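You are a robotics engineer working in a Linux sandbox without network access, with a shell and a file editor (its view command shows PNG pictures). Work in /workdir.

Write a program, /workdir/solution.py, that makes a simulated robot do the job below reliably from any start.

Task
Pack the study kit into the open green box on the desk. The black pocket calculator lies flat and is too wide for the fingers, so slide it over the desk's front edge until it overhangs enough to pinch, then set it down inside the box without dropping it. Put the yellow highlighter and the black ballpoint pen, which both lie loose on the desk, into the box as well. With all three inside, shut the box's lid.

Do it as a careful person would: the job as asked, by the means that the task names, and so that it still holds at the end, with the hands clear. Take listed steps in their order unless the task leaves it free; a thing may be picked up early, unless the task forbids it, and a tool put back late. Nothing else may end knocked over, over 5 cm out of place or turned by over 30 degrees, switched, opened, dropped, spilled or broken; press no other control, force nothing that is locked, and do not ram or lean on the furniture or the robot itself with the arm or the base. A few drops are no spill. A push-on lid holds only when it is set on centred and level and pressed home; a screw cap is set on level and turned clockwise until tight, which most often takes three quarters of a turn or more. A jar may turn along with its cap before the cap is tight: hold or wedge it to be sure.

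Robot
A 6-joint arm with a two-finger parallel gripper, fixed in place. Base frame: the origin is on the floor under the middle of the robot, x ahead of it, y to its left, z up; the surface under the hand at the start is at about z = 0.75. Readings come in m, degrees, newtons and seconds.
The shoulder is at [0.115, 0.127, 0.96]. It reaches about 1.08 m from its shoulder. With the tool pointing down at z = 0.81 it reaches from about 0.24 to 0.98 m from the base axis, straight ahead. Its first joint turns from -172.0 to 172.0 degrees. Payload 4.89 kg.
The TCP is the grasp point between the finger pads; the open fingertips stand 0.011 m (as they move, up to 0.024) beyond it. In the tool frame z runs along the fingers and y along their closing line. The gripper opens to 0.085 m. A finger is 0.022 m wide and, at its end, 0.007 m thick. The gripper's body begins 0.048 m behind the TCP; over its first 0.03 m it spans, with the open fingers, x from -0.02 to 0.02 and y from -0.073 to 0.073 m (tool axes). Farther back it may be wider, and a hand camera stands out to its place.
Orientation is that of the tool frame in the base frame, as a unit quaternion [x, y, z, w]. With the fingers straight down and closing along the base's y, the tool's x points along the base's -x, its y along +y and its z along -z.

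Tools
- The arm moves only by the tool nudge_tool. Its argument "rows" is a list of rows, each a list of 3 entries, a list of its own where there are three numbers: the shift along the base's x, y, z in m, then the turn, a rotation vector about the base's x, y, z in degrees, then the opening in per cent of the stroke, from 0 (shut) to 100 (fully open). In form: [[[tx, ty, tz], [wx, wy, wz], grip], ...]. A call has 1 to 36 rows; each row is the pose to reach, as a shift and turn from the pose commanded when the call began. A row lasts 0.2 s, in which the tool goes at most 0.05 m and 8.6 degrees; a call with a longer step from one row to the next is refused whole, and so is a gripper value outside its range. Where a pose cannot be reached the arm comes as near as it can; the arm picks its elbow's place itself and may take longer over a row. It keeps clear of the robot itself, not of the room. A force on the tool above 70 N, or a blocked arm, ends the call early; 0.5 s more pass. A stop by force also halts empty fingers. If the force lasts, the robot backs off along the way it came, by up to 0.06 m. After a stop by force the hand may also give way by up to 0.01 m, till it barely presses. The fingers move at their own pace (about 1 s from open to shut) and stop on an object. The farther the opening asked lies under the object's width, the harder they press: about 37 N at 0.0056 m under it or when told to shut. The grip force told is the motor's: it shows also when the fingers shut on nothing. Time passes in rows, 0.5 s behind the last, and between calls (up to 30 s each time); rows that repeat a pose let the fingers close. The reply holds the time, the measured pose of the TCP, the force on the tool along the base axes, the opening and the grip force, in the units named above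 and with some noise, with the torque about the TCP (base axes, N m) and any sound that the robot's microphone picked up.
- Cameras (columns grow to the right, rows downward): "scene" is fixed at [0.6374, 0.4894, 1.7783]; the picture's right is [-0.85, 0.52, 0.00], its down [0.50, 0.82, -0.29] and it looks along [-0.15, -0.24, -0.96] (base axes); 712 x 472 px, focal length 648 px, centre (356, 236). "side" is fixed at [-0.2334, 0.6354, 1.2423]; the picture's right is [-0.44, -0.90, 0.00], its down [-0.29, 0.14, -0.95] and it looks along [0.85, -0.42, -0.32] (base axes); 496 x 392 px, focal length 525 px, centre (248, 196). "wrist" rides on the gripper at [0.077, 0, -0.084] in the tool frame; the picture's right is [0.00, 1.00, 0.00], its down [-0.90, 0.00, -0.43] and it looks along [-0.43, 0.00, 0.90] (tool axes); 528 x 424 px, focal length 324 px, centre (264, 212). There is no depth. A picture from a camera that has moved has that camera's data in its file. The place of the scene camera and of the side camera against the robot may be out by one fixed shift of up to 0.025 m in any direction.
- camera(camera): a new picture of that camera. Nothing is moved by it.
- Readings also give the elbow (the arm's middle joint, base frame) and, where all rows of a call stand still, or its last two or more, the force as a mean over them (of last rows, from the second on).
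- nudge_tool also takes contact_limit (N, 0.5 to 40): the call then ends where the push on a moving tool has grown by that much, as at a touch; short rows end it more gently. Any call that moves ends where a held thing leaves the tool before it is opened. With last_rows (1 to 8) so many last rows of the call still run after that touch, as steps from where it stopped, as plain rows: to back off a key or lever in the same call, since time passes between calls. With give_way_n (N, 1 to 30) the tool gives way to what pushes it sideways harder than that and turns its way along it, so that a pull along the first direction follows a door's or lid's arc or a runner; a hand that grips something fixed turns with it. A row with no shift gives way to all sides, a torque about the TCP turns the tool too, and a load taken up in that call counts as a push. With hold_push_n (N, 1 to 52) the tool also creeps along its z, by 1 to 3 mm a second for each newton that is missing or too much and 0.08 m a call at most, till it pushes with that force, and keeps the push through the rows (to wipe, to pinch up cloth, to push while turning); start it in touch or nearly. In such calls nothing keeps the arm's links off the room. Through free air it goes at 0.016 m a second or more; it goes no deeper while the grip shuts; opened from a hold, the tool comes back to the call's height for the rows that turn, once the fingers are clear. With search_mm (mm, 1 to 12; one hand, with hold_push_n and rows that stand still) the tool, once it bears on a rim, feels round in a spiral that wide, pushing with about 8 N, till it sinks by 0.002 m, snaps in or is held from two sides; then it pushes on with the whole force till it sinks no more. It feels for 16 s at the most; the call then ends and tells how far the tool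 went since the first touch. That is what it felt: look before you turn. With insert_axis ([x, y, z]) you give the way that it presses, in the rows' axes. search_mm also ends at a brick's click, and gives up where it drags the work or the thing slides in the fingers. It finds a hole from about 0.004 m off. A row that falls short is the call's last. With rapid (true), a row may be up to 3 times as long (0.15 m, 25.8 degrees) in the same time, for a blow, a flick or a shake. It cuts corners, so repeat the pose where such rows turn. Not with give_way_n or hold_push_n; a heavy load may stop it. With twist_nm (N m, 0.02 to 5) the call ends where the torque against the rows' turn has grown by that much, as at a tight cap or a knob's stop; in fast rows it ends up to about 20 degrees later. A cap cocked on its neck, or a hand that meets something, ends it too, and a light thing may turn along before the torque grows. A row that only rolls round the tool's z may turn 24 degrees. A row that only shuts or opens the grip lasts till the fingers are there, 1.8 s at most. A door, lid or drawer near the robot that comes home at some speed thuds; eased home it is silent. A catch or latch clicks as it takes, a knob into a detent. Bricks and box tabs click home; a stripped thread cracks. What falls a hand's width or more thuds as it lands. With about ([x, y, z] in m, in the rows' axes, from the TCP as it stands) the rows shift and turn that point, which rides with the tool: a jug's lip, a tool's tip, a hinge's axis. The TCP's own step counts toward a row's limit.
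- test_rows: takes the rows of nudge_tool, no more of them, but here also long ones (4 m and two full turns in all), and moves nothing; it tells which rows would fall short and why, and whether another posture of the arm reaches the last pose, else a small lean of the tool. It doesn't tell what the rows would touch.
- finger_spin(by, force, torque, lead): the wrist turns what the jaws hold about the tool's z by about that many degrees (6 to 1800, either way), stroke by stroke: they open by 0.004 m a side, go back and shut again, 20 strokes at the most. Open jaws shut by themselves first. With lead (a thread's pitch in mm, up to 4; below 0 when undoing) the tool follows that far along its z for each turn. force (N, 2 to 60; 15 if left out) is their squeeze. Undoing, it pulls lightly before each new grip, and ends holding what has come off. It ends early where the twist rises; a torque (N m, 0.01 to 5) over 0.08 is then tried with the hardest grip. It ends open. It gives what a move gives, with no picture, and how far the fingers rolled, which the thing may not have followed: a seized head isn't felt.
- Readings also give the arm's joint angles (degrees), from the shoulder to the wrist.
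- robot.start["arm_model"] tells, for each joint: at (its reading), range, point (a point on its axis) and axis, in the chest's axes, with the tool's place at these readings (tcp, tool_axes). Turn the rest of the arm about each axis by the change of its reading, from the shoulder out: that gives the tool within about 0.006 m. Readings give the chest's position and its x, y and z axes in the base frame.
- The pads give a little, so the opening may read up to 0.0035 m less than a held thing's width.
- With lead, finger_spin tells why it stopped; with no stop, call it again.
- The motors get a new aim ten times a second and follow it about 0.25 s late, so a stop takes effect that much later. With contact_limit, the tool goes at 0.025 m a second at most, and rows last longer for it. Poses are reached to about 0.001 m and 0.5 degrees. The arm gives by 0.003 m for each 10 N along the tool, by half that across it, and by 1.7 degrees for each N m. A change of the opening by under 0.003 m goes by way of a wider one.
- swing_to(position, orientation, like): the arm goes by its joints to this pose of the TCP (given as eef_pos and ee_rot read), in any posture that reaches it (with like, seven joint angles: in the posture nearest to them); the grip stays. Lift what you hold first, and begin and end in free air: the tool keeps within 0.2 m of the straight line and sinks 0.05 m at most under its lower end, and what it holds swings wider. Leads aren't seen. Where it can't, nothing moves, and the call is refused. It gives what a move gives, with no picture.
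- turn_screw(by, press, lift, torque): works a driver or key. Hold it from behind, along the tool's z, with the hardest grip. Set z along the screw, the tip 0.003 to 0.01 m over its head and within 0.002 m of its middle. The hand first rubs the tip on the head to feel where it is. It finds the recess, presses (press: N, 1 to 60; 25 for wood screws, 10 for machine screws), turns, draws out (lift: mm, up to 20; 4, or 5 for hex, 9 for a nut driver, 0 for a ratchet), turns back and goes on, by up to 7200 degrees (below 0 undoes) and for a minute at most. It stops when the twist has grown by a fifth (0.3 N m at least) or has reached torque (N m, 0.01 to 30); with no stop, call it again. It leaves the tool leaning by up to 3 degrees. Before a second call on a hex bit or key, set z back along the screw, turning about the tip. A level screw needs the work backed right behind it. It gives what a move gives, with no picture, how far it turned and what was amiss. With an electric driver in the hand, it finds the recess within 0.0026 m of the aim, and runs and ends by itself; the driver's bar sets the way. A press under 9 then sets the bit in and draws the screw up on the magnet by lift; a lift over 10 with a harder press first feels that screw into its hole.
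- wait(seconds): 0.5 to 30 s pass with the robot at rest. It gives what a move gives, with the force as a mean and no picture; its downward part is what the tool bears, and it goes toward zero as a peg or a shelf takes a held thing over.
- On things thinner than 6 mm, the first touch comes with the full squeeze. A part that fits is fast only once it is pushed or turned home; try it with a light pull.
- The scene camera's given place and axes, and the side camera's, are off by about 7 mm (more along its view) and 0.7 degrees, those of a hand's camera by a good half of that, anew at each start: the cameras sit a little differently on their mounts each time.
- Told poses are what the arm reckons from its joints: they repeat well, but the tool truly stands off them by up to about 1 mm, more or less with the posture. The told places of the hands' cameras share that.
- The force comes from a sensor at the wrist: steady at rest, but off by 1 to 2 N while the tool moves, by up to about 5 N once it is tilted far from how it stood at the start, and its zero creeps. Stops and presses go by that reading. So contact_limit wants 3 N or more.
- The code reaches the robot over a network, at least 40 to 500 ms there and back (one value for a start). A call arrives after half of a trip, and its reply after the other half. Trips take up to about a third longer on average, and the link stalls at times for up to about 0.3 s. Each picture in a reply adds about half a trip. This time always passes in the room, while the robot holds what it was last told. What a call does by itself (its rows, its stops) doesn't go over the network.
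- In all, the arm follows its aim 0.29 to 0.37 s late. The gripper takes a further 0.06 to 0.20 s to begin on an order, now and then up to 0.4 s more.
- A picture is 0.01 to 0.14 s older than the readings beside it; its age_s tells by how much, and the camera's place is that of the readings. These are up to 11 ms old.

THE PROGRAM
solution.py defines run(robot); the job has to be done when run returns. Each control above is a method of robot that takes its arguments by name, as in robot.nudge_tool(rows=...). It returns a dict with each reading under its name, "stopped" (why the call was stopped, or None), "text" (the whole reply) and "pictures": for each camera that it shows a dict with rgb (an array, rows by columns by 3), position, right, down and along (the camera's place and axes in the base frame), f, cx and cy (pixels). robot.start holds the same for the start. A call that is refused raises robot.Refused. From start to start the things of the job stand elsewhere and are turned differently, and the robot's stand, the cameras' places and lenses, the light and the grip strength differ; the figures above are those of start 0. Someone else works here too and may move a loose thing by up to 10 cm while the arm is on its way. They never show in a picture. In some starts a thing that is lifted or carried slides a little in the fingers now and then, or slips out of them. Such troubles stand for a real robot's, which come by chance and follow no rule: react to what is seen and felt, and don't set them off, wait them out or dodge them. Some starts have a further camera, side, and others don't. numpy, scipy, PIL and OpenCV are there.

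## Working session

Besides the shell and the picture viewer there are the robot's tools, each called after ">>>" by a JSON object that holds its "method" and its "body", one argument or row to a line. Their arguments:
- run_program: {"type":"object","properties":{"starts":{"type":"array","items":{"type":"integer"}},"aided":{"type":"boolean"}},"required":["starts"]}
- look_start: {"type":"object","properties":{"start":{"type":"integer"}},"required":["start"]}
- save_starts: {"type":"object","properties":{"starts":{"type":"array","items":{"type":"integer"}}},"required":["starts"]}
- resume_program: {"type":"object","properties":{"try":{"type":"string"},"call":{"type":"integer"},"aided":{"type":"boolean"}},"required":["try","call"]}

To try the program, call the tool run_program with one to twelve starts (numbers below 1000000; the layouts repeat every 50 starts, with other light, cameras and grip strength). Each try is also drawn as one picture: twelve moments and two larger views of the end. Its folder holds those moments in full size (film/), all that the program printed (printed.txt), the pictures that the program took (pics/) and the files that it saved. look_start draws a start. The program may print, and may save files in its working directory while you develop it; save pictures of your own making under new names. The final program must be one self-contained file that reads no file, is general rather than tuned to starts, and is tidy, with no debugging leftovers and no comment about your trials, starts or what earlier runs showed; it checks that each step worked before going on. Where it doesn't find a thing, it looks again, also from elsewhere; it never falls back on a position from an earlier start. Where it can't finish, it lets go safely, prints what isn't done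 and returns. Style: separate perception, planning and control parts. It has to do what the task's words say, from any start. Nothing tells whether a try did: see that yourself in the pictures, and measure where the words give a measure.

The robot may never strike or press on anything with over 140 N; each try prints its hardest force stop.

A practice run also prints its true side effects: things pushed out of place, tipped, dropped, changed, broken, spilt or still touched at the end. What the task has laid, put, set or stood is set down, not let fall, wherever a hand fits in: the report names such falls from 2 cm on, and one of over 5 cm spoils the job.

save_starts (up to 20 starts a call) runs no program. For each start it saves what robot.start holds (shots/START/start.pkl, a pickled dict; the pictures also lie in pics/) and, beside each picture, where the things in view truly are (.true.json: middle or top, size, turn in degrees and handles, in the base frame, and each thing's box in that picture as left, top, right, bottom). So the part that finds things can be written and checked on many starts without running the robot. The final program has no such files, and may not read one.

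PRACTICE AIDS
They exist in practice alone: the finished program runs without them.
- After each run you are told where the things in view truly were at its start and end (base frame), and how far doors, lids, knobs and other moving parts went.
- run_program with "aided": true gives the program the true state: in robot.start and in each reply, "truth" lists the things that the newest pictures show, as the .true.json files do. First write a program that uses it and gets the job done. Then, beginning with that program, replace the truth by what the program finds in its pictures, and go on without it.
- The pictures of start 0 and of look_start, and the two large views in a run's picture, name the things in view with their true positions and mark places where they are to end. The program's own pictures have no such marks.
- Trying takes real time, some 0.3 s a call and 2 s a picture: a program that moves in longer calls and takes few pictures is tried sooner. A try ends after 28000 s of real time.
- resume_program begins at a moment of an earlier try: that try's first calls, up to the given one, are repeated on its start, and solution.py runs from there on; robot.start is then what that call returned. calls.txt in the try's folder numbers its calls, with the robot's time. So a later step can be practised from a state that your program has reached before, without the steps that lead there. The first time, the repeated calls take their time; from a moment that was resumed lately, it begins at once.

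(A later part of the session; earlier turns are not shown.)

```bash
cd /workdir && cat dev/build.sh && wc -l src/*.py && cat src/a_head.py src/b_see.py
```

```text
cd /workdir; cat src/*.py > dev/sol.py; cp dev/sol.py solution.py; python3 -c "import solution"
  118 src/a_head.py
  436 src/b_see.py
  222 src/c_plan.py
  479 src/d_ctl.py
   29 src/z_dev.py
 1284 total
"""Pack the calculator, the highlighter and the pen into the green box and shut its lid.

Lengths are in metres and angles in degrees, in the robot's base frame unless told otherwise.
"""
from dataclasses import dataclass
from functools import cached_property

import cv2
import numpy as np
from scipy.optimize import least_squares
from scipy.spatial.transform import Rotation

# --------------------------------------------------------------------------------------
# Shapes and geometry
# --------------------------------------------------------------------------------------

DESK_Z = 0.75
CALC_WIDTH, CALC_LENGTH, CALC_THICK = 0.085, 0.135, 0.012
BOX_DEPTH, BOX_LENGTH, BOX_HEIGHT, BOX_WALL = 0.150, 0.200, 0.076, 0.003
LID_LENGTH, LID_THICK = 0.152, 0.009
LID_OPEN, LID_SHUT = 105.0, 5.0
STROKE = 0.085
PAD_WIDTH, PAD_THICK = 0.022, 0.007

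X, Y, Z = np.eye(3)


def turn(axis, angle):
    return Rotation.from_rotvec(np.asarray(axis, float) * angle, degrees=True).as_matrix()


def sin(angle):
    return np.sin(np.radians(angle))


def cos(angle):
    return np.cos(np.radians(angle))


def heading(vector):
    return float(np.degrees(np.arctan2(vector[1], vector[0])))


def wrap(angle, period=360.0):
    return (angle + period / 2) % period - period / 2


def grid(xs, ys, zs):
    return np.array([(x, y, z) for x in xs for y in ys for z in zs], float)


@dataclass(frozen=True)
class Frame:
    """A frame on the desk top; its z counts from the desk's surface."""
    x: float
    y: float
    yaw: float

    @property
    def origin(self):
        return np.array([self.x, self.y, DESK_Z])

    @property
    def axes(self):
        return turn(Z, self.yaw)

    def to_base(self, points):
        return np.asarray(points, float) @ self.axes.T + self.origin

    def to_local(self, points):
        return (np.asarray(points, float) - self.origin) @ self.axes

    def moved(self, dx=0.0, dy=0.0, dyaw=0.0):
        x, y, _ = self.to_base([dx, dy, 0.0])
        return Frame(x, y, self.yaw + dyaw)

    def distance(self, other):
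        return float(np.hypot(self.x - other.x, self.y - other.y))


@dataclass(frozen=True)
class Pose:
    """A position with a rotation matrix."""
    position: np.ndarray
    axes: np.ndarray

    def to_base(self, points):
        return np.asarray(points, float) @ self.axes.T + self.position

    def shifted(self, shift):
        return Pose(self.position + shift, self.axes)

    def carrying(self, local):
        return Pose(self.to_base(local.position), self.axes @ local.axes)


def tip_reach(opening):
    """How far the fingertips stand beyond the TCP; they swing forward on a link as they shut."""
    return float(np.sqrt(0.0575 ** 2 - (opening / 2 - 0.0057) ** 2) - 0.033)


def finger_outline(opening):
    """The outer side of a finger as (y, z) in the tool frame, from its tip to the palm."""
    inner, tip, share = opening / 2, tip_reach(opening), opening / STROKE
    return np.array([(inner, tip), (inner + PAD_THICK, tip), (inner + 0.014, tip - 0.034),
                     (inner + 0.031, tip - 0.047), (0.062 + 0.008 * share ** 0.5, -0.060 - 0.024 * share),
                     (0.062 + 0.008 * share ** 0.5, -0.070 - 0.024 * share), (0.04, -0.1)])


def finger_solids(pose, opening):
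    """Convex hulls of the pad and of the linkage of each finger."""
    outline = finger_outline(opening)
    pad = np.vstack([outline[:3], (opening / 2, outline[3, 1])])
    linkage = np.vstack([outline[2:5], (opening / 2, outline[2, 1]), (0.0, -0.07)])
    return [pose.to_base([(x, side * y, z) for y, z in part for x in (-half, half)])
            for side in (-1, 1) for part, half in ((pad, PAD_WIDTH / 2), (linkage, 0.02))]


# --------------------------------------------------------------------------------------
# Perception
# --------------------------------------------------------------------------------------

WOOD = np.array([0.37, 0.53], np.float32)


class View:
    """A picture and its camera, whose place is put right by a mounting error (shift, turn)."""

    def __init__(self, picture, error=(0.0,) * 6, fingers=()):
        self.picture = picture
        self.fingers = fingers
        axes = np.array([picture[key] for key in ("right", "down", "along")], float).T
        self.position = np.array(picture["position"], float) + axes @ np.array(error[:3])
        self.axes = axes @ Rotation.from_rotvec(error[3:]).as_matrix()
        self.focal = picture["f"]
        self.centre = np.array([picture["cx"], picture["cy"]]) - 0.5

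    @cached_property
    def rgb(self):
        return np.asarray(self.picture["rgb"], np.float32)

    def project(self, points):
        local = (np.asarray(points) - self.position) @ self.axes
        return self.centre + self.focal * local[..., :2] / np.maximum(local[..., 2:], 1e-3)

    def on_plane(self, pixels, z):
        flat = (np.asarray(pixels, float) - self.centre) / self.focal
        rays = np.concatenate([flat, np.ones_like(flat[..., :1])], axis=-1) @ self.axes.T
        return self.position + rays * (z - self.position[2]) / np.minimum(rays[..., 2:], -1e-3)

    def sample(self, image, points, outside=0.0):
        pixels = self.project(points).astype(np.float32)
        return cv2.remap(np.asarray(image, np.float32), pixels[..., 0], pixels[..., 1],
                         cv2.INTER_LINEAR, borderValue=(outside,) * 3)

    def chroma(self, blur=1.0):
        """Log ratios red/green and green/blue, freed of colour cast by the desk's wood."""
        log = np.log(cv2.GaussianBlur(self.rgb, (0, 0), blur) + 4.0)
        ratios = log[..., :2] - log[..., 1:]
        wood = (abs(ratios - WOOD) < (0.13, 0.25)).all(axis=-1) & (log[..., 1] > np.log(45.0))
        if wood.mean() > 0.04:
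            ratios -= np.median(ratios[wood], axis=0) - WOOD
        return ratios[..., 0], ratios[..., 1]

    def covered(self, solids):
        """The mask of convex solids, each given by its corners."""
        mask = np.zeros(self.picture["rgb"].shape[:2], np.uint8)
        for corners in solids:
            pixels = np.clip(self.project(corners), -5000, 5000).round().astype(np.int32)
            cv2.fillConvexPoly(mask, cv2.convexHull(pixels), 1)
        return mask

    @cached_property
    def unseen(self):
        """The mask of the picture's border and of what the fingers hide."""
        mask = cv2.dilate(self.covered(self.fingers), disc(12))
        mask[:3], mask[-3:], mask[:, :3], mask[:, -3:] = 1, 1, 1, 1
        return mask > 0


def disc(radius):
    return cv2.getStructuringElement(cv2.MORPH_ELLIPSE, (2 * radius + 1,) * 2)


def raster(half_x, half_y, step, height):
    """Points of a level raster: x grows with the column and y with the row."""
    xs, ys = (np.arange(-round(half / step), round(half / step) + 1) * step
              for half in (half_x, half_y))
    x, y = np.meshgrid(xs, ys)
    return np.stack([x, y, np.full_like(x, height)], axis=-1)


FACE_HALF = (0.040, 0.065)
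FACE_HEIGHT = 0.0142
FACE_MARKS = grid((-0.03, 0.03), (-0.05, 0.04), (FACE_HEIGHT,))


def face_pattern(step, blur):
    """The calculator's light keys and display on its dark body."""
    fine = step / 4
    x, y, _ = np.moveaxis(raster(*(round(half / step) * step for half in FACE_HALF), fine, 0.0), -1, 0)

    def bands(values, middles, width):
        return sum(np.clip((width / 2 - abs(values - m)) / fine + 0.5, 0, 1) for m in middles)

    keys = bands(x, (np.arange(4) - 1.5) * 0.0181, 0.0157) * bands(y, np.arange(5) * 0.016 - 0.053, 0.0136)
    display = bands(x, [0.0], 0.0683) * bands(y, [0.0452], 0.0246)
    return cv2.GaussianBlur((keys + display).astype(np.float32), (0, 0), blur / fine)[::4, ::4]


def even_out(image, reach):
    """Takes soft shadows out of a picture."""
    return image / (cv2.GaussianBlur(image, (0, 0), reach) + 0.1 * image.mean() + 1e-6)


def match_turned(view, image, pattern, step, height, near, reach, yaws, count=1):
    """The best places of a level pattern for each of the turns, best first, as (score, frame)."""
    points = raster(reach + 0.09, reach + 0.09, step, height)
    rows, columns = pattern.shape
    found = []
    for yaw in yaws:
        frame = Frame(near.x, near.y, yaw)
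        top = view.sample(image, frame.to_base(points))
        mean = cv2.blur(top, (columns, rows))
        spread = np.sqrt(np.maximum(cv2.blur(top * top, (columns, rows)) - mean * mean, 0))
        scores = cv2.matchTemplate(top, pattern, cv2.TM_CCOEFF_NORMED)
        scores *= spread[rows // 2:-(rows // 2), columns // 2:-(columns // 2)] > 0.1 * image.std()
        for _ in range(count):
            _, score, _, (column, row) = cv2.minMaxLoc(scores)
            found.append((score, frame.moved(*points[row + rows // 2, column + columns // 2, :2])))
            cv2.ellipse(scores, (column, row), (columns, rows // 2), 0, 0, 360, 0, cv2.FILLED)
    return sorted(found, key=lambda item: -item[0])


def align_face(view, guess):
    """Lays the face pattern on the picture. Gives the likeness and the pixels of FACE_MARKS."""
    step, margin = 0.001, 0.016
    pixel = np.linalg.norm(view.position - guess.origin) / view.focal
    points = raster(FACE_HALF[0] + margin, FACE_HALF[1] + margin, step, FACE_HEIGHT)
    top = view.sample(cv2.GaussianBlur(view.rgb[..., 2], (0, 0), 0.6), guess.to_base(points))
    seen = (view.sample(view.unseen, guess.to_base(points), 1.0) == 0).astype(np.uint8)
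    warp = np.array([[1, 0, margin / step], [0, 1, margin / step]], np.float32)
    until = (cv2.TERM_CRITERIA_COUNT | cv2.TERM_CRITERIA_EPS, 60, 1e-5)
    try:
        _, warp = cv2.findTransformECC(face_pattern(step, 0.002), cv2.GaussianBlur(top, (0, 0), 1.7),
                                       warp, cv2.MOTION_EUCLIDEAN, until, seen, 1)
        pattern = face_pattern(step, max(pixel, 0.0007))
        warp = np.vstack([warp, [0, 0, 1]]).astype(np.float32)
        for _ in range(2):
            laid = cv2.warpPerspective(pattern, warp, top.shape[::-1]) * seen
            light = (cv2.GaussianBlur(top * laid, (0, 0), 7) + 1e-3 * top.max()) \
                / (cv2.GaussianBlur(laid * laid, (0, 0), 7) + 1e-3)
            likeness, warp = cv2.findTransformECC(pattern, top / (light + 1e-3), warp,
                                                  cv2.MOTION_HOMOGRAPHY, until, seen, 1)
    except cv2.error:
        return 0.0, None
    cells = cv2.perspectiveTransform((FACE_MARKS[None, :, :2] + FACE_HALF) / step, warp)[0]
    marks = points[0, 0] + np.c_[cells * step, np.zeros(len(cells))]
    return likeness, view.project(guess.to_base(marks))


def frame_of_marks(view, pixels):
    """The calculator's frame from its marks, and how badly they fit a level calculator."""
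    seen = view.on_plane(pixels, DESK_Z + FACE_HEIGHT) @ [1, 1j, 0]
    model = FACE_MARKS @ [1, 1j, 0]
    spin = np.exp(1j * np.angle(np.vdot(model - model.mean(), seen)))
    origin = (seen - spin * model).mean()
    misfit = float(abs(seen - spin * model - origin).max())
    return Frame(origin.real, origin.imag, float(np.angle(spin, deg=True))), misfit


def find_face(view, near, reach):
    """The pixels of FACE_MARKS on a calculator that lies face up, or None."""
    step = 0.003
    pixel = np.linalg.norm(view.position - near.origin) / view.focal
    blue = cv2.GaussianBlur(view.rgb[..., 2], (0, 0), 0.0013 / pixel)
    matches = match_turned(view, blue, face_pattern(step, 0.0018), step, FACE_HEIGHT,
                           near, reach, np.arange(-180.0, 180.0, 5.0))
    likeness, pixels = max((align_face(view, frame) for _, frame in matches[:4]),
                           key=lambda item: item[0])
    global DBG;DBG=(matches[0][0],likeness)  #DEV
    if likeness > 0.8 and frame_of_marks(view, pixels)[1] < 0.006:
        return pixels
    return None


def outline_distance(view, solids, pixels):
    """How far pixels lie outside the outline of convex solids."""
    distances = []
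    for corners in solids:
        projected = view.project(corners)
        hull = projected[cv2.convexHull(projected.astype(np.float32), returnPoints=False)[:, 0]]
        sides = np.roll(hull, -1, axis=0) - hull
        normals = np.c_[sides[:, 1], -sides[:, 0]] / (np.linalg.norm(sides, axis=1)[:, None] + 1e-9)
        distances.append((pixels @ normals.T - (hull * normals).sum(axis=1)).max(axis=1))
    return np.min(distances, axis=0)


def find_back(view, near, reach, edge):
    """The frame of a calculator that lies face down, a grey slab on the desk's wood, or None."""
    red, yellow = view.chroma()
    ground = view.on_plane(np.moveaxis(np.indices(red.shape)[::-1], 0, -1), DESK_Z)
    usable = ~view.unseen & (edge.to_local(ground)[..., 0] > 0.005) & (yellow - 2 * red < 0.4)
    wood, grey = usable & (red > 0.24), usable & (red <= 0.24)
    step, half = 0.003, np.array([CALC_WIDTH / 2, CALC_LENGTH / 2, 1.0])
    slab = (abs(raster(*(half[:2] + 0.012), step, 0.0)) < half).all(axis=-1).astype(np.float32)
    score, frame = match_turned(view, grey.astype(np.float32) - wood, slab, step, CALC_THICK / 2,
                                near, reach, near.yaw + np.arange(-90.0, 90.0, 3.0))[0]
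    corners = grid((-half[0], half[0]), (-half[1], half[1]), (0.002, CALC_THICK - 0.002))
    pixel = np.linalg.norm(view.position - frame.origin) / view.focal

    def misfit(values, outline):
        return pixel * outline_distance(view, [frame.moved(*values).to_base(corners)], outline)

    outline = np.argwhere(grey & (cv2.dilate(wood.astype(np.uint8), disc(1)) > 0))[:, ::-1]
    outline = outline[abs(misfit((), outline)) < 0.01]
    if score < 0.6 or len(outline) * pixel < 0.15:
        return None
    fit = least_squares(misfit, np.zeros(3), args=(outline,), loss="soft_l1", f_scale=0.002,
                        x_scale=[0.001, 0.001, 1.0])
    beyond = misfit(fit.x, np.argwhere(grey)[:, ::-1])
    joined = ((beyond > 0.006) & (beyond < 0.012)).sum() * pixel ** 2 / 0.006
    global DBG;DBG=(score,np.median(abs(fit.fun)),joined)  #DEV
    return frame.moved(*fit.x) if np.median(abs(fit.fun)) < 0.002 + pixel and joined < 0.06 else None


def find_calculator(view, near, reach, edge):
    """The frame of the calculator on the desk, or None."""
    marks = find_face(view, near, reach)
    if marks is not None:
        return frame_of_marks(view, marks)[0]
    return edge and find_back(view, near, reach, edge)


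def lies_at(seen, expected):
    return seen is not None and seen.distance(expected) < 0.004 and abs(wrap(seen.yaw - expected.yaw, 180)) < 3


def solve_mounting(sightings):
    """The hand camera's mounting error from (picture, marks) of a calculator that lay still.

    Gives the error and the pixel misfit that is left.
    """
    spread = np.array([0.004] * 3 + [np.radians(0.5)] * 3)
    first, _ = frame_of_marks(View(sightings[0][0]), sightings[0][1])

    def misfit(values):
        marks = Frame(*values[6:]).to_base(FACE_MARKS)
        return np.ravel([View(picture, values[:6]).project(marks) - pixels
                         for picture, pixels in sightings])

    fit = least_squares(lambda values: np.r_[misfit(values) / 0.4, values[:6] / spread],
                        np.r_[np.zeros(6), first.x, first.y, first.yaw], x_scale="jac")
    return fit.x[:6], float(np.sqrt(np.mean(misfit(fit.x) ** 2)))


def find_desk_edge(view, near, reach):
    """A frame on the desk's front edge with x pointing into the desk, or None."""
    red, _ = view.chroma()
    wood = np.where(view.unseen, 0.0, np.where(red > 0.25, 1.0, -1.0))
    step, band = 0.003, 10
    points = raster(reach, 0.35, step, 0.0)
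    best, edge = 0.0, None
    for dyaw in np.arange(-24.0, 25.0, 1.5):
        frame = near.moved(dyaw=dyaw)
        profile = view.sample(wood, frame.to_base(points)).sum(axis=0) * step
        means = np.convolve(profile, np.ones(band) / band, "valid")
        rise = np.minimum(means[band:], (means[band:] - means[:-band]) / 2)
        if rise.max() > max(best, 0.05):
            best, edge = rise.max(), frame.moved(points[0, rise.argmax() + band, 0])
    if edge is None:
        return None

    step = 0.0005
    points = raster(0.02, 0.3, step, 0.0)[::8]
    world = edge.to_base(points)
    warmth = cv2.GaussianBlur(view.rgb[..., 0] - view.rgb[..., 1], (0, 0), 0.8)
    slope = np.gradient(cv2.GaussianBlur(view.sample(warmth, world), (0, 0), 1.5), axis=1)
    kinds = view.sample(wood, world)
    usable = (view.sample(view.unseen, world, 1.0).max(axis=1) == 0) & (kinds[:, -20:].mean(axis=1) > 0.8)
    if usable.sum() < 15:
        return None
    across, along = points[0, slope[usable].argmax(axis=1), 0], points[usable, 0, 1]
    fit = least_squares(lambda line: line[0] + line[1] * along - across, [np.median(across), 0.0],
                        loss="cauchy", f_scale=0.0005, x_scale=0.001)
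    inliers = along[abs(fit.fun) < 0.0015]
    if len(inliers) < 0.6 * len(along) or np.ptp(inliers) < 0.12:
        return None
    return edge.moved(fit.x[0], dyaw=-np.degrees(fit.x[1]))


@dataclass(frozen=True)
class Box:
    """The box, with the frame's x pointing to the hinge, and how far its lid is open."""
    frame: Frame
    lid: float

    def lid_point(self, radius, rise, angle, along=0.0):
        """A point of the lid: so far from the hinge and so far over the lid's underside."""
        return self.frame.to_base([BOX_DEPTH / 2 - radius * cos(angle) + rise * sin(angle), along,
                                   BOX_HEIGHT + radius * sin(angle) + rise * cos(angle)])

    def solids(self):
        ends = (-BOX_LENGTH / 2, BOX_LENGTH / 2)
        body = self.frame.to_base(grid((-BOX_DEPTH / 2, BOX_DEPTH / 2), ends, (0.0, BOX_HEIGHT)))
        lid = [self.lid_point(radius, rise, self.lid, end)
               for radius, rise, end in grid((0.0, LID_LENGTH), (0.001, LID_THICK), ends)]
        return body, np.array(lid)


def find_box(view, guess=None):
    """Fits the outline of box and lid to the largest green patch. Gives a Box or None."""
    red, yellow = view.chroma()
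    green = ((red < 0.0) & (yellow - 2 * red > 0.5)).astype(np.uint8)
    green = cv2.morphologyEx(cv2.morphologyEx(green, cv2.MORPH_OPEN, disc(1)), cv2.MORPH_CLOSE, disc(4))
    contours, _ = cv2.findContours(green, cv2.RETR_EXTERNAL, cv2.CHAIN_APPROX_NONE)
    contour = max(contours, key=cv2.contourArea, default=None)
    if contour is None or cv2.contourArea(contour) < 1500:
        return None
    seen = ~view.unseen
    patch = (cv2.drawContours(np.zeros_like(green), [contour], 0, 1, cv2.FILLED) > 0) & seen
    outline = contour[::3, 0]
    outline = outline[seen[outline[:, 1], outline[:, 0]]]
    if len(outline) < 40:
        return None

    def fit(start):
        values = [start.frame.x, start.frame.y, start.frame.yaw, start.lid, 0.0]
        for scale in (10.0, 1.0):
            values = least_squares(
                lambda v: outline_distance(view, Box(Frame(*v[:3]), v[3]).solids(), outline) - v[4],
                values, loss="cauchy", f_scale=scale, x_scale=[0.001, 0.001, 0.5, 1.0, 0.5], max_nfev=30,
                bounds=([-np.inf] * 3 + [-3.0, -2.0], [np.inf] * 3 + [LID_OPEN + 10.0, 2.0])).x
        box = Box(Frame(values[0], values[1], wrap(values[2])), values[3])
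        model = (view.covered(box.solids()) > 0) & seen
        return (model & patch).sum() / (model | patch).sum(), box

    overlap, box = fit(guess) if guess else (0.0, None)
    if overlap < 0.93:
        x, y, _ = view.on_plane(np.argwhere(patch).mean(axis=0)[::-1], DESK_Z + BOX_HEIGHT)
        starts = [Box(Frame(x, y, yaw).moved(-0.04 * lid / LID_OPEN), lid)
                  for yaw in (-50.0, -20.0, 0.0, 20.0, 50.0) for lid in (LID_OPEN, 5.0)]
        overlap, box = max([(overlap, box)] + [fit(start) for start in starts], key=lambda item: item[0])
    global DBG;DBG=(overlap,outline)  #DEV
    return box if overlap > 0.88 else None


@dataclass(frozen=True)
class Rod:
    """A pen-like thing; its frame's x runs along it."""
    name: str
    length: float
    thick: float
    yellow: bool


HIGHLIGHTER = Rod("highlighter", 0.120, 0.014, True)
PEN = Rod("pen", 0.135, 0.008, False)


def rod_mask(view, rod, near):
    """Pixels that may belong to the rod: yellow ones, or narrow dark streaks."""
    if rod.yellow:
        red, yellow = view.chroma(0.7)
        return (yellow > 1.05) & (red > -0.1) & (red < 0.35) & (view.rgb[..., 1] > 20)
    pixel = np.linalg.norm(view.position - near.origin) / view.focal
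    value = cv2.GaussianBlur(view.rgb, (0, 0), 0.7).max(axis=-1)
    around = cv2.morphologyEx(value, cv2.MORPH_CLOSE, disc(int(0.009 / pixel) + 2))
    return (value < 0.55 * around - 3) & ~view.unseen


def fit_rod(view, mask, rod, frame, height):
    """Centres a frame on the streak under it. Gives None if the streak isn't the rod's size."""
    step = 0.0005
    points = raster(rod.length / 2 + 0.04, rod.thick / 2 + 0.005, step, height)
    for _ in range(2):
        inside = view.sample(mask, frame.to_base(points)) > 0.5
        if inside.sum() < 500:
            return None
        _, labels = cv2.connectedComponents(cv2.dilate(inside.astype(np.uint8), np.ones((1, 9), np.uint8)))
        x, y, _ = points[inside & (labels == np.bincount(labels[inside]).argmax())].T
        if np.ptp(x) < rod.length / 2:
            return None
        slope, offset = np.polyfit(x, y, 1)
        middle = (x.min() + x.max()) / 2
        frame = frame.moved(middle, offset + slope * middle, np.degrees(slope))
    thick = len(x) * step ** 2 / np.ptp(x)
    return frame if abs(np.ptp(x) - rod.length) < 0.02 and 0.65 < thick / rod.thick < 1.8 else None


def stands_out(view, frame, height):
    """Whether a dark streak has the same light ground on both sides, unlike a rim or a shadow."""
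    left, middle, right = (
        view.sample(view.rgb, frame.moved(dy=offset).to_base(raster(0.045, 0.001, 0.001, height))).mean(axis=0)
        for offset in (-0.013, 0.0, 0.013))
    ratio = np.median(np.log((left + 4) / (right + 4)), axis=0)
    darkness = np.median(middle.max(axis=1) / (np.minimum(left.max(axis=1), right.max(axis=1)) + 1))
    return np.ptp(ratio) < 0.35 and darkness < 0.55


def find_rod(view, rod, near, reach, allowed):
    """The frame of a rod that lies level at a place for which allowed(frame) holds, or None."""
    mask = rod_mask(view, rod, near).astype(np.float32)
    step, height = 0.002, rod.thick / 2
    x, y, _ = np.moveaxis(raster(rod.length / 2 + 0.025, rod.thick / 2 + 0.012, step, 0.0), -1, 0)
    bar = ((abs(x) < rod.length / 2) & (abs(y) <= rod.thick / 2)).astype(np.float32)
    matches = match_turned(view, cv2.GaussianBlur(mask, (0, 0), 1.0), cv2.GaussianBlur(bar, (0, 0), 0.8),
                           step, height, near, reach, np.arange(-90.0, 90.0, 4.0), count=4)
    for score, guess in matches:
        if score > 0.5 and allowed(guess):
            frame = fit_rod(view, mask, rod, guess, height)
            if frame and (rod.yellow or stands_out(view, frame, height)):
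                return frame
    return None


def rod_in_box(rod, view, box, earlier_view, earlier_box):
    """Whether the box shows a yellow streak or, for the dark pen, one that is new since an earlier view."""
    step = 0.001
    points = raster(BOX_DEPTH / 2 - BOX_WALL, BOX_LENGTH / 2 - BOX_WALL, step, BOX_WALL + FACE_HEIGHT)
    mask = view.sample(rod_mask(view, HIGHLIGHTER, box.frame), box.frame.to_base(points))
    if not rod.yellow:
        now, before = (np.log(cv2.GaussianBlur(v.sample(v.rgb, b.frame.to_base(points)), (0, 0), 1.0) + 6)
                       for v, b in ((view, box), (earlier_view, earlier_box)))
        now -= np.median(now - before, axis=(0, 1))
        change = np.maximum(now - cv2.dilate(before, disc(1)), cv2.erode(before, disc(1)) - now).max(axis=-1)
        mask = ((change > 0.12) & (cv2.dilate(mask, disc(6)) < 0.5)).astype(np.float32)
    offsets = raster(0.05, 0.05, step, 0.0)
    bars = [(abs(offsets @ turn(Z, yaw)) < (0.05, 0.003, 1.0)).all(axis=-1) for yaw in range(0, 180, 3)]
    share = max(cv2.filter2D(mask, -1, bar / bar.sum(), borderType=cv2.BORDER_CONSTANT).max() for bar in bars)
    log('   in-box share', share)  #DEV
    return share > 0.65


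def calculator_in_box(view, box):
    """Whether something grey of about the calculator's size lies on the box's green floor."""
    step = 0.002
    red, yellow = view.chroma(2.0)
    points = raster(BOX_DEPTH / 2 - BOX_WALL, BOX_LENGTH / 2 - BOX_WALL, step, BOX_HEIGHT / 2)
    green = view.sample(yellow - 2 * red, box.frame.to_base(points))
    share = (green < 0.5 * np.percentile(green, 75)).sum() * step ** 2 / (CALC_WIDTH * CALC_LENGTH)
    log('   grey share', share)  #DEV
    return share > 0.4


def held_by_middle(view, rod, frame):
    """Whether the end of a rod, gripped at a frame, lies half its length from there toward the camera."""
    points = raster(rod.length / 2 + 0.02, rod.thick / 2, 0.001, rod.thick / 2)
    beyond_end = -points[0, :, 0] - rod.length / 2
    covered = view.sample(rod_mask(view, rod, frame), frame.to_base(points)).mean(axis=0) > 0.3
    log('NOTE mid %.2f/%.2f' % (covered[abs(beyond_end + 0.03) < 0.01].mean(), covered[beyond_end > 0.012].mean()))  #DEV
    return covered[abs(beyond_end + 0.03) < 0.01].mean() > 0.5 > covered[beyond_end > 0.012].mean()
```

```bash
cd /workdir && cat src/c_plan.py
```

```text
# --------------------------------------------------------------------------------------
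# Planning
# --------------------------------------------------------------------------------------

TRAVEL_Z = DESK_Z + 0.29        # the fingertips pass over the open lid
OVERHANG = 0.030                # of the calculator's long side; its middle stays on the desk
SET_DOWN_PITCH = 58.0           # the shallowest slope at which the hand clears the front wall
CAMERA_IN_TOOL = np.array([0.077, 0.0, -0.084])


@dataclass(frozen=True)
class Step:
    """A pose of the tool with the fingers' opening."""
    pose: Pose
    opening: float


def downward(yaw=0.0, tilt=0.0):
    """Tool axes with the fingers down, closing along the y of a frame turned by yaw."""
    return turn(Z, yaw) @ turn(Y, tilt) @ np.diag([-1.0, 1.0, -1.0])


def forward(yaw, pitch, lean=0.0):
    """Tool axes pointing along yaw and pitch under the level, one finger over the other."""
    return turn(Z, yaw) @ turn(Y, pitch) @ np.array([Y, Z, X]).T @ turn(Y, lean)


def viewpoint(target, distance, yaw=0.0, tilt=0.0):
    """The pose from which the hand camera sees a point in the part that the fingers leave free."""
    axes = downward(yaw, tilt)
    return Pose(target - axes @ (CAMERA_IN_TOOL + distance * np.array([-sin(15), 0.0, cos(15)])), axes)


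def hand_points(step):
    """Points on the outside of the fingers, the gripper's body and its camera."""
    outline = finger_outline(step.opening)
    sides = np.concatenate([np.linspace(a, b, 8) for a, b in zip(outline, outline[1:])])
    fingers = [(x, side * y, z) for y, z in sides for side in (-1, 1) for x in (-0.012, 0.012)]
    body = [(0.042 * cos(a), 0.042 * sin(a), z) for a in range(0, 360, 30) for z in np.arange(-0.27, -0.06, 0.02)]
    camera = grid((0.06, 0.085, 0.11), (-0.025, 0.0, 0.025), (-0.12, -0.095, -0.07))
    return step.pose.to_base(np.vstack([fingers, body, camera]))


def block_distance(points, low, high):
    beyond = np.maximum(np.asarray(low) - points, points - np.asarray(high))
    return np.linalg.norm(np.maximum(beyond, 0), axis=-1) + np.minimum(beyond.max(axis=-1), 0)


def box_clearance(box, points, hollow=False):
    """The least distance from points to the lid and to the box, or to its walls if hollow."""
    local = box.frame.to_local(points)
    half = np.array([BOX_DEPTH / 2, BOX_LENGTH / 2, 0.0])
    body = block_distance(local, -half - Z, half + BOX_HEIGHT * Z)
    if hollow:
        inner = half - (BOX_WALL, BOX_WALL, -1.0)
        body = np.maximum(body, -block_distance(local, -inner, inner))
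    on_lid = (local - (BOX_DEPTH / 2, 0.0, BOX_HEIGHT)) @ turn(Y, box.lid)
    lid = block_distance(on_lid, (-LID_LENGTH - 0.008, -half[1], 0.0), (0.0, half[1], LID_THICK))
    return float(min(body.min(), lid.min()))


def tightness(box, pose, opening):
    """By how much the hand comes nearer to the box than it should."""
    return max(0.0, 0.012 - box_clearance(box, hand_points(Step(pose, opening))))


def between(first, second, count):
    values = np.linspace((first.x, first.y, first.yaw), (second.x, second.y, second.yaw), count + 1)
    return [Frame(*value) for value in values[1:]]


def plan_slide(calculator, edge, box, rods):
    """Frames for the calculator: a spot with room, turned square there, and over the edge."""
    half = np.array([CALC_WIDTH / 2, CALC_LENGTH / 2, 1.0])
    footprint = grid(np.linspace(-half[0], half[0], 7), np.linspace(-half[1] - 0.006, half[1] + 0.006, 11), [0.01])
    pens = [frame.to_base(grid(np.linspace(-0.07, 0.07, 8), [0.0], [0.0])) for frame in rods]
    square = calculator.yaw + wrap(edge.yaw - calculator.yaw, 180)
    _, along, _ = edge.to_local(calculator.origin)

    def at(inward, sideways, yaw):
        return Frame(*edge.to_base([inward, along + sideways, 0.0])[:2], yaw)

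    def crowding(frames):
        gap = box_clearance(box, np.vstack([frame.to_base(footprint) for frame in frames]))
        pen_gap = min((block_distance(frame.to_local(pen), -half, half).min()
                       for frame in frames for pen in pens), default=1.0)
        return 60 * max(0.0, 0.012 - gap) + 15 * max(0.0, 0.015 - pen_gap)

    def way_to(spot):
        return between(calculator, spot, 3) + between(spot, Frame(spot.x, spot.y, square), 6)

    spots = [at(inward, sideways, calculator.yaw)
             for inward in (0.06, 0.08, 0.10) for sideways in np.arange(-0.14, 0.15, 0.01)]
    spot = min(spots, key=lambda spot: spot.distance(calculator) + crowding(way_to(spot)))
    turned = Frame(spot.x, spot.y, square)

    def cost(goal):
        wrist = goal.to_base([-0.32, 0.0, 0.0])
        cramped = max(0.0, 0.25 - np.hypot(wrist[0] - 0.06, wrist[1])) + max(0.0, 0.12 - goal.y)
        return goal.distance(spot) + 4 * cramped + crowding(between(turned, goal, 5) + [goal.moved(0.035)])

    goal = min((at(CALC_WIDTH / 2 - OVERHANG, sideways, edge.yaw) for sideways in np.arange(-0.2, 0.25, 0.005)),
               key=cost)
    return spot, turned, Frame(goal.x, goal.y, square)


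def plan_drag(frames, edge, box):
    """A pose for each of the calculator's frames, with both open fingertips at one spot on its top."""
    height = CALC_THICK + tip_reach(STROKE)
    behind = frames[-1].to_local(frames[-1].origin + 0.006 * edge.axes[:, 0])

    def poses(twist, along):
        return [Pose(frame.to_base(behind + (0.0, along, height)), downward(frame.yaw + twist)) for frame in frames]

    def cost(choice):
        twist, along = choice
        return (abs(wrap(frames[-1].yaw + twist)) + 100 * abs(along)
                + 20000 * max(tightness(box, pose, STROKE) for pose in poses(twist, along)))

    return poses(*min(((twist, along) for twist in (0.0, 180.0) for along in (0.0, -0.012, 0.012)), key=cost))


def lower_pad_at(point, axes, depth, opening):
    """The step that has the lower finger's pad touch a point so far back from its tip."""
    return Step(Pose(point + axes @ (0.0, opening / 2, depth - tip_reach(opening)), axes), opening)


def plan_pinch(calculator, edge, lean):
    """The level pose that pinches the overhang, and how deep the fingers then lie on it."""
    frame = Frame(calculator.x, calculator.y, edge.yaw + wrap(calculator.yaw - edge.yaw, 180))
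    rim = frame.to_base([-CALC_WIDTH / 2, -0.012 * sin(lean), 0.001])
    skew = lean + frame.yaw - edge.yaw
    depth = (-edge.to_local(rim)[0] - 0.004 - PAD_WIDTH / 2 * abs(sin(skew))) / cos(skew)
    return lower_pad_at(rim, forward(frame.yaw, 0.0, lean), depth, CALC_THICK).pose, depth


def leaning_step(box, foot, slope, pitch, lean, depth, opening):
    """The step that props the calculator at a slope, its low edge so far from the back wall."""
    top = box.frame.to_base([BOX_DEPTH / 2 - BOX_WALL - foot - CALC_WIDTH * cos(slope), 0.0,
                             BOX_WALL + CALC_WIDTH * sin(slope)])
    return lower_pad_at(top, forward(box.frame.yaw, pitch, lean), depth, opening)


def plan_carry(pinch, depth, lean, edge, box):
    """Poses from the pinch, over the desk all the way, till the far edge meets the box's floor."""
    landing = leaning_step(box, 0.018, SET_DOWN_PITCH, SET_DOWN_PITCH, lean, depth, CALC_THICK).pose
    above = landing.shifted((BOX_HEIGHT + 0.022) * Z - 0.015 * box.frame.axes[:, 0])
    lifted = pinch.shifted(0.015 * Z)
    inward = pinch.shifted(0.026 * Z + 0.025 * edge.axes[:, 0])
    raised = np.r_[(pinch.position + 0.045 * edge.axes[:, 0])[:2], above.position[2]]
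    return [lifted, inward, Pose(raised, above.axes), above, landing]


def plan_lay_down(box, depth, lean, last_lean):
    """Steps that open the fingers and let the calculator's high edge down along the lower pad.

    The hand stands up meanwhile, so that it fits between the calculator and the front wall.
    """
    keys = np.array([
        # foot, slope, pitch, lean, depth, opening
        (0.018, SET_DOWN_PITCH, SET_DOWN_PITCH, lean, depth, CALC_THICK),
        (0.018, 54.0, 60.0, lean, depth, 0.028),
        (0.014, 42.0, 75.0, last_lean, depth, 0.046),
        (0.008, 25.0, 78.0, last_lean, min(depth, 0.02), 0.054),
        (0.005, 11.0, 78.0, last_lean, -0.002, 0.054)])
    return [leaning_step(box, *values) for a, b in zip(keys, keys[1:]) for values in np.linspace(a, b, 9)[1:]]


def plan_way_out(box, start, lean):
    """Poses that take the hand out of the box and away from the lid."""
    yaw = box.frame.yaw
    return [start.shifted(0.04 * Z), Pose(start.position + 0.10 * Z - 0.03 * X, forward(yaw, 55.0, lean)),
            Pose(box.frame.to_base([-0.09, -0.03, TRAVEL_Z - DESK_Z]), forward(yaw, 30.0, lean))]


def rod_pose(frame, yaw, height, roll=0.0):
    """The pose whose nearly shut fingertips are so high over a frame's origin."""
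    axes = turn(Z, yaw) @ turn(X, roll) @ downward()
    return Pose(frame.origin + height * Z - tip_reach(0.012) * axes[:, 2], axes)


def plan_rod_yaw(frame, box):
    """Of the hand's two yaws that line up with a rod, the one with room and a short turn."""
    return min((wrap(frame.yaw), wrap(frame.yaw + 180)),
               key=lambda yaw: abs(yaw) + 20000 * tightness(box, rod_pose(frame, yaw, 0.0), 0.04))


def plan_rod_carry(box, picked, above):
    """Poses from the grasp to a pose over the box: by its right side if that is free, else over the lid."""
    if box.frame.to_local(picked.position)[1] < -0.2:
        return [picked.shifted((above.position[2] - picked.position[2]) * Z),
                above.shifted(-0.2 * box.frame.axes[:, 1]), above]
    return [pose.shifted((TRAVEL_Z - pose.position[2]) * Z) for pose in (picked, above)] + [above]


def plan_rod_roll(box, lane, opening):
    """The roll of the hand that leaves it most room when it lays a rod along the box."""
    def room(roll):
        pose = rod_pose(box.frame.moved(lane), box.frame.yaw + 90.0, BOX_WALL + FACE_HEIGHT, roll)
        return box_clearance(box, hand_points(Step(pose, opening)), hollow=True)
    return max(np.arange(-16.0, 17.0, 2.0), key=lambda roll: min(room(roll), 0.012) - 1e-5 * abs(roll))


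def plan_lid(box, lean):
    """Steps that take the lid's edge between the fingers and let it down: before, the arc, and off it.

    The upper finger tips the lid forward; from there on it rests on the lower one.
    """
    opening = 0.044

    def step(angle, depth, gap):
        axes = forward(box.frame.yaw, np.interp(angle, (10.0, 75.0), (45.0, 75.0)), lean)
        corner = box.lid_point(LID_LENGTH, 0.0, angle) - gap * axes[:, 1]
        return lower_pad_at(corner, axes, (depth - PAD_WIDTH / 2 * abs(sin(lean))) / cos(lean), opening)

    start = LID_OPEN if box.lid > LID_OPEN - 12 else box.lid
    angles, depths, gaps = np.array([(0.0, 0.0, 0.0), (6.0, 0.011, 0.0), (10.0, 0.015, 0.0), (30.0, 0.022, 0.0),
                                     (50.0, 0.024, 0.005), (70.0, 0.024, 0.025)]).T
    way = np.r_[np.arange(start, 11.0, -3.0), np.linspace(10.0, 0.0, 16)]
    arc = [step(angle, np.interp(angle, angles, depths), np.interp(angle, angles, gaps)) for angle in way]
    off = arc[-1].pose.shifted(-0.008 * box.frame.axes[:, 0])
    return step(start, -0.04, gaps[-1]), arc, off
```

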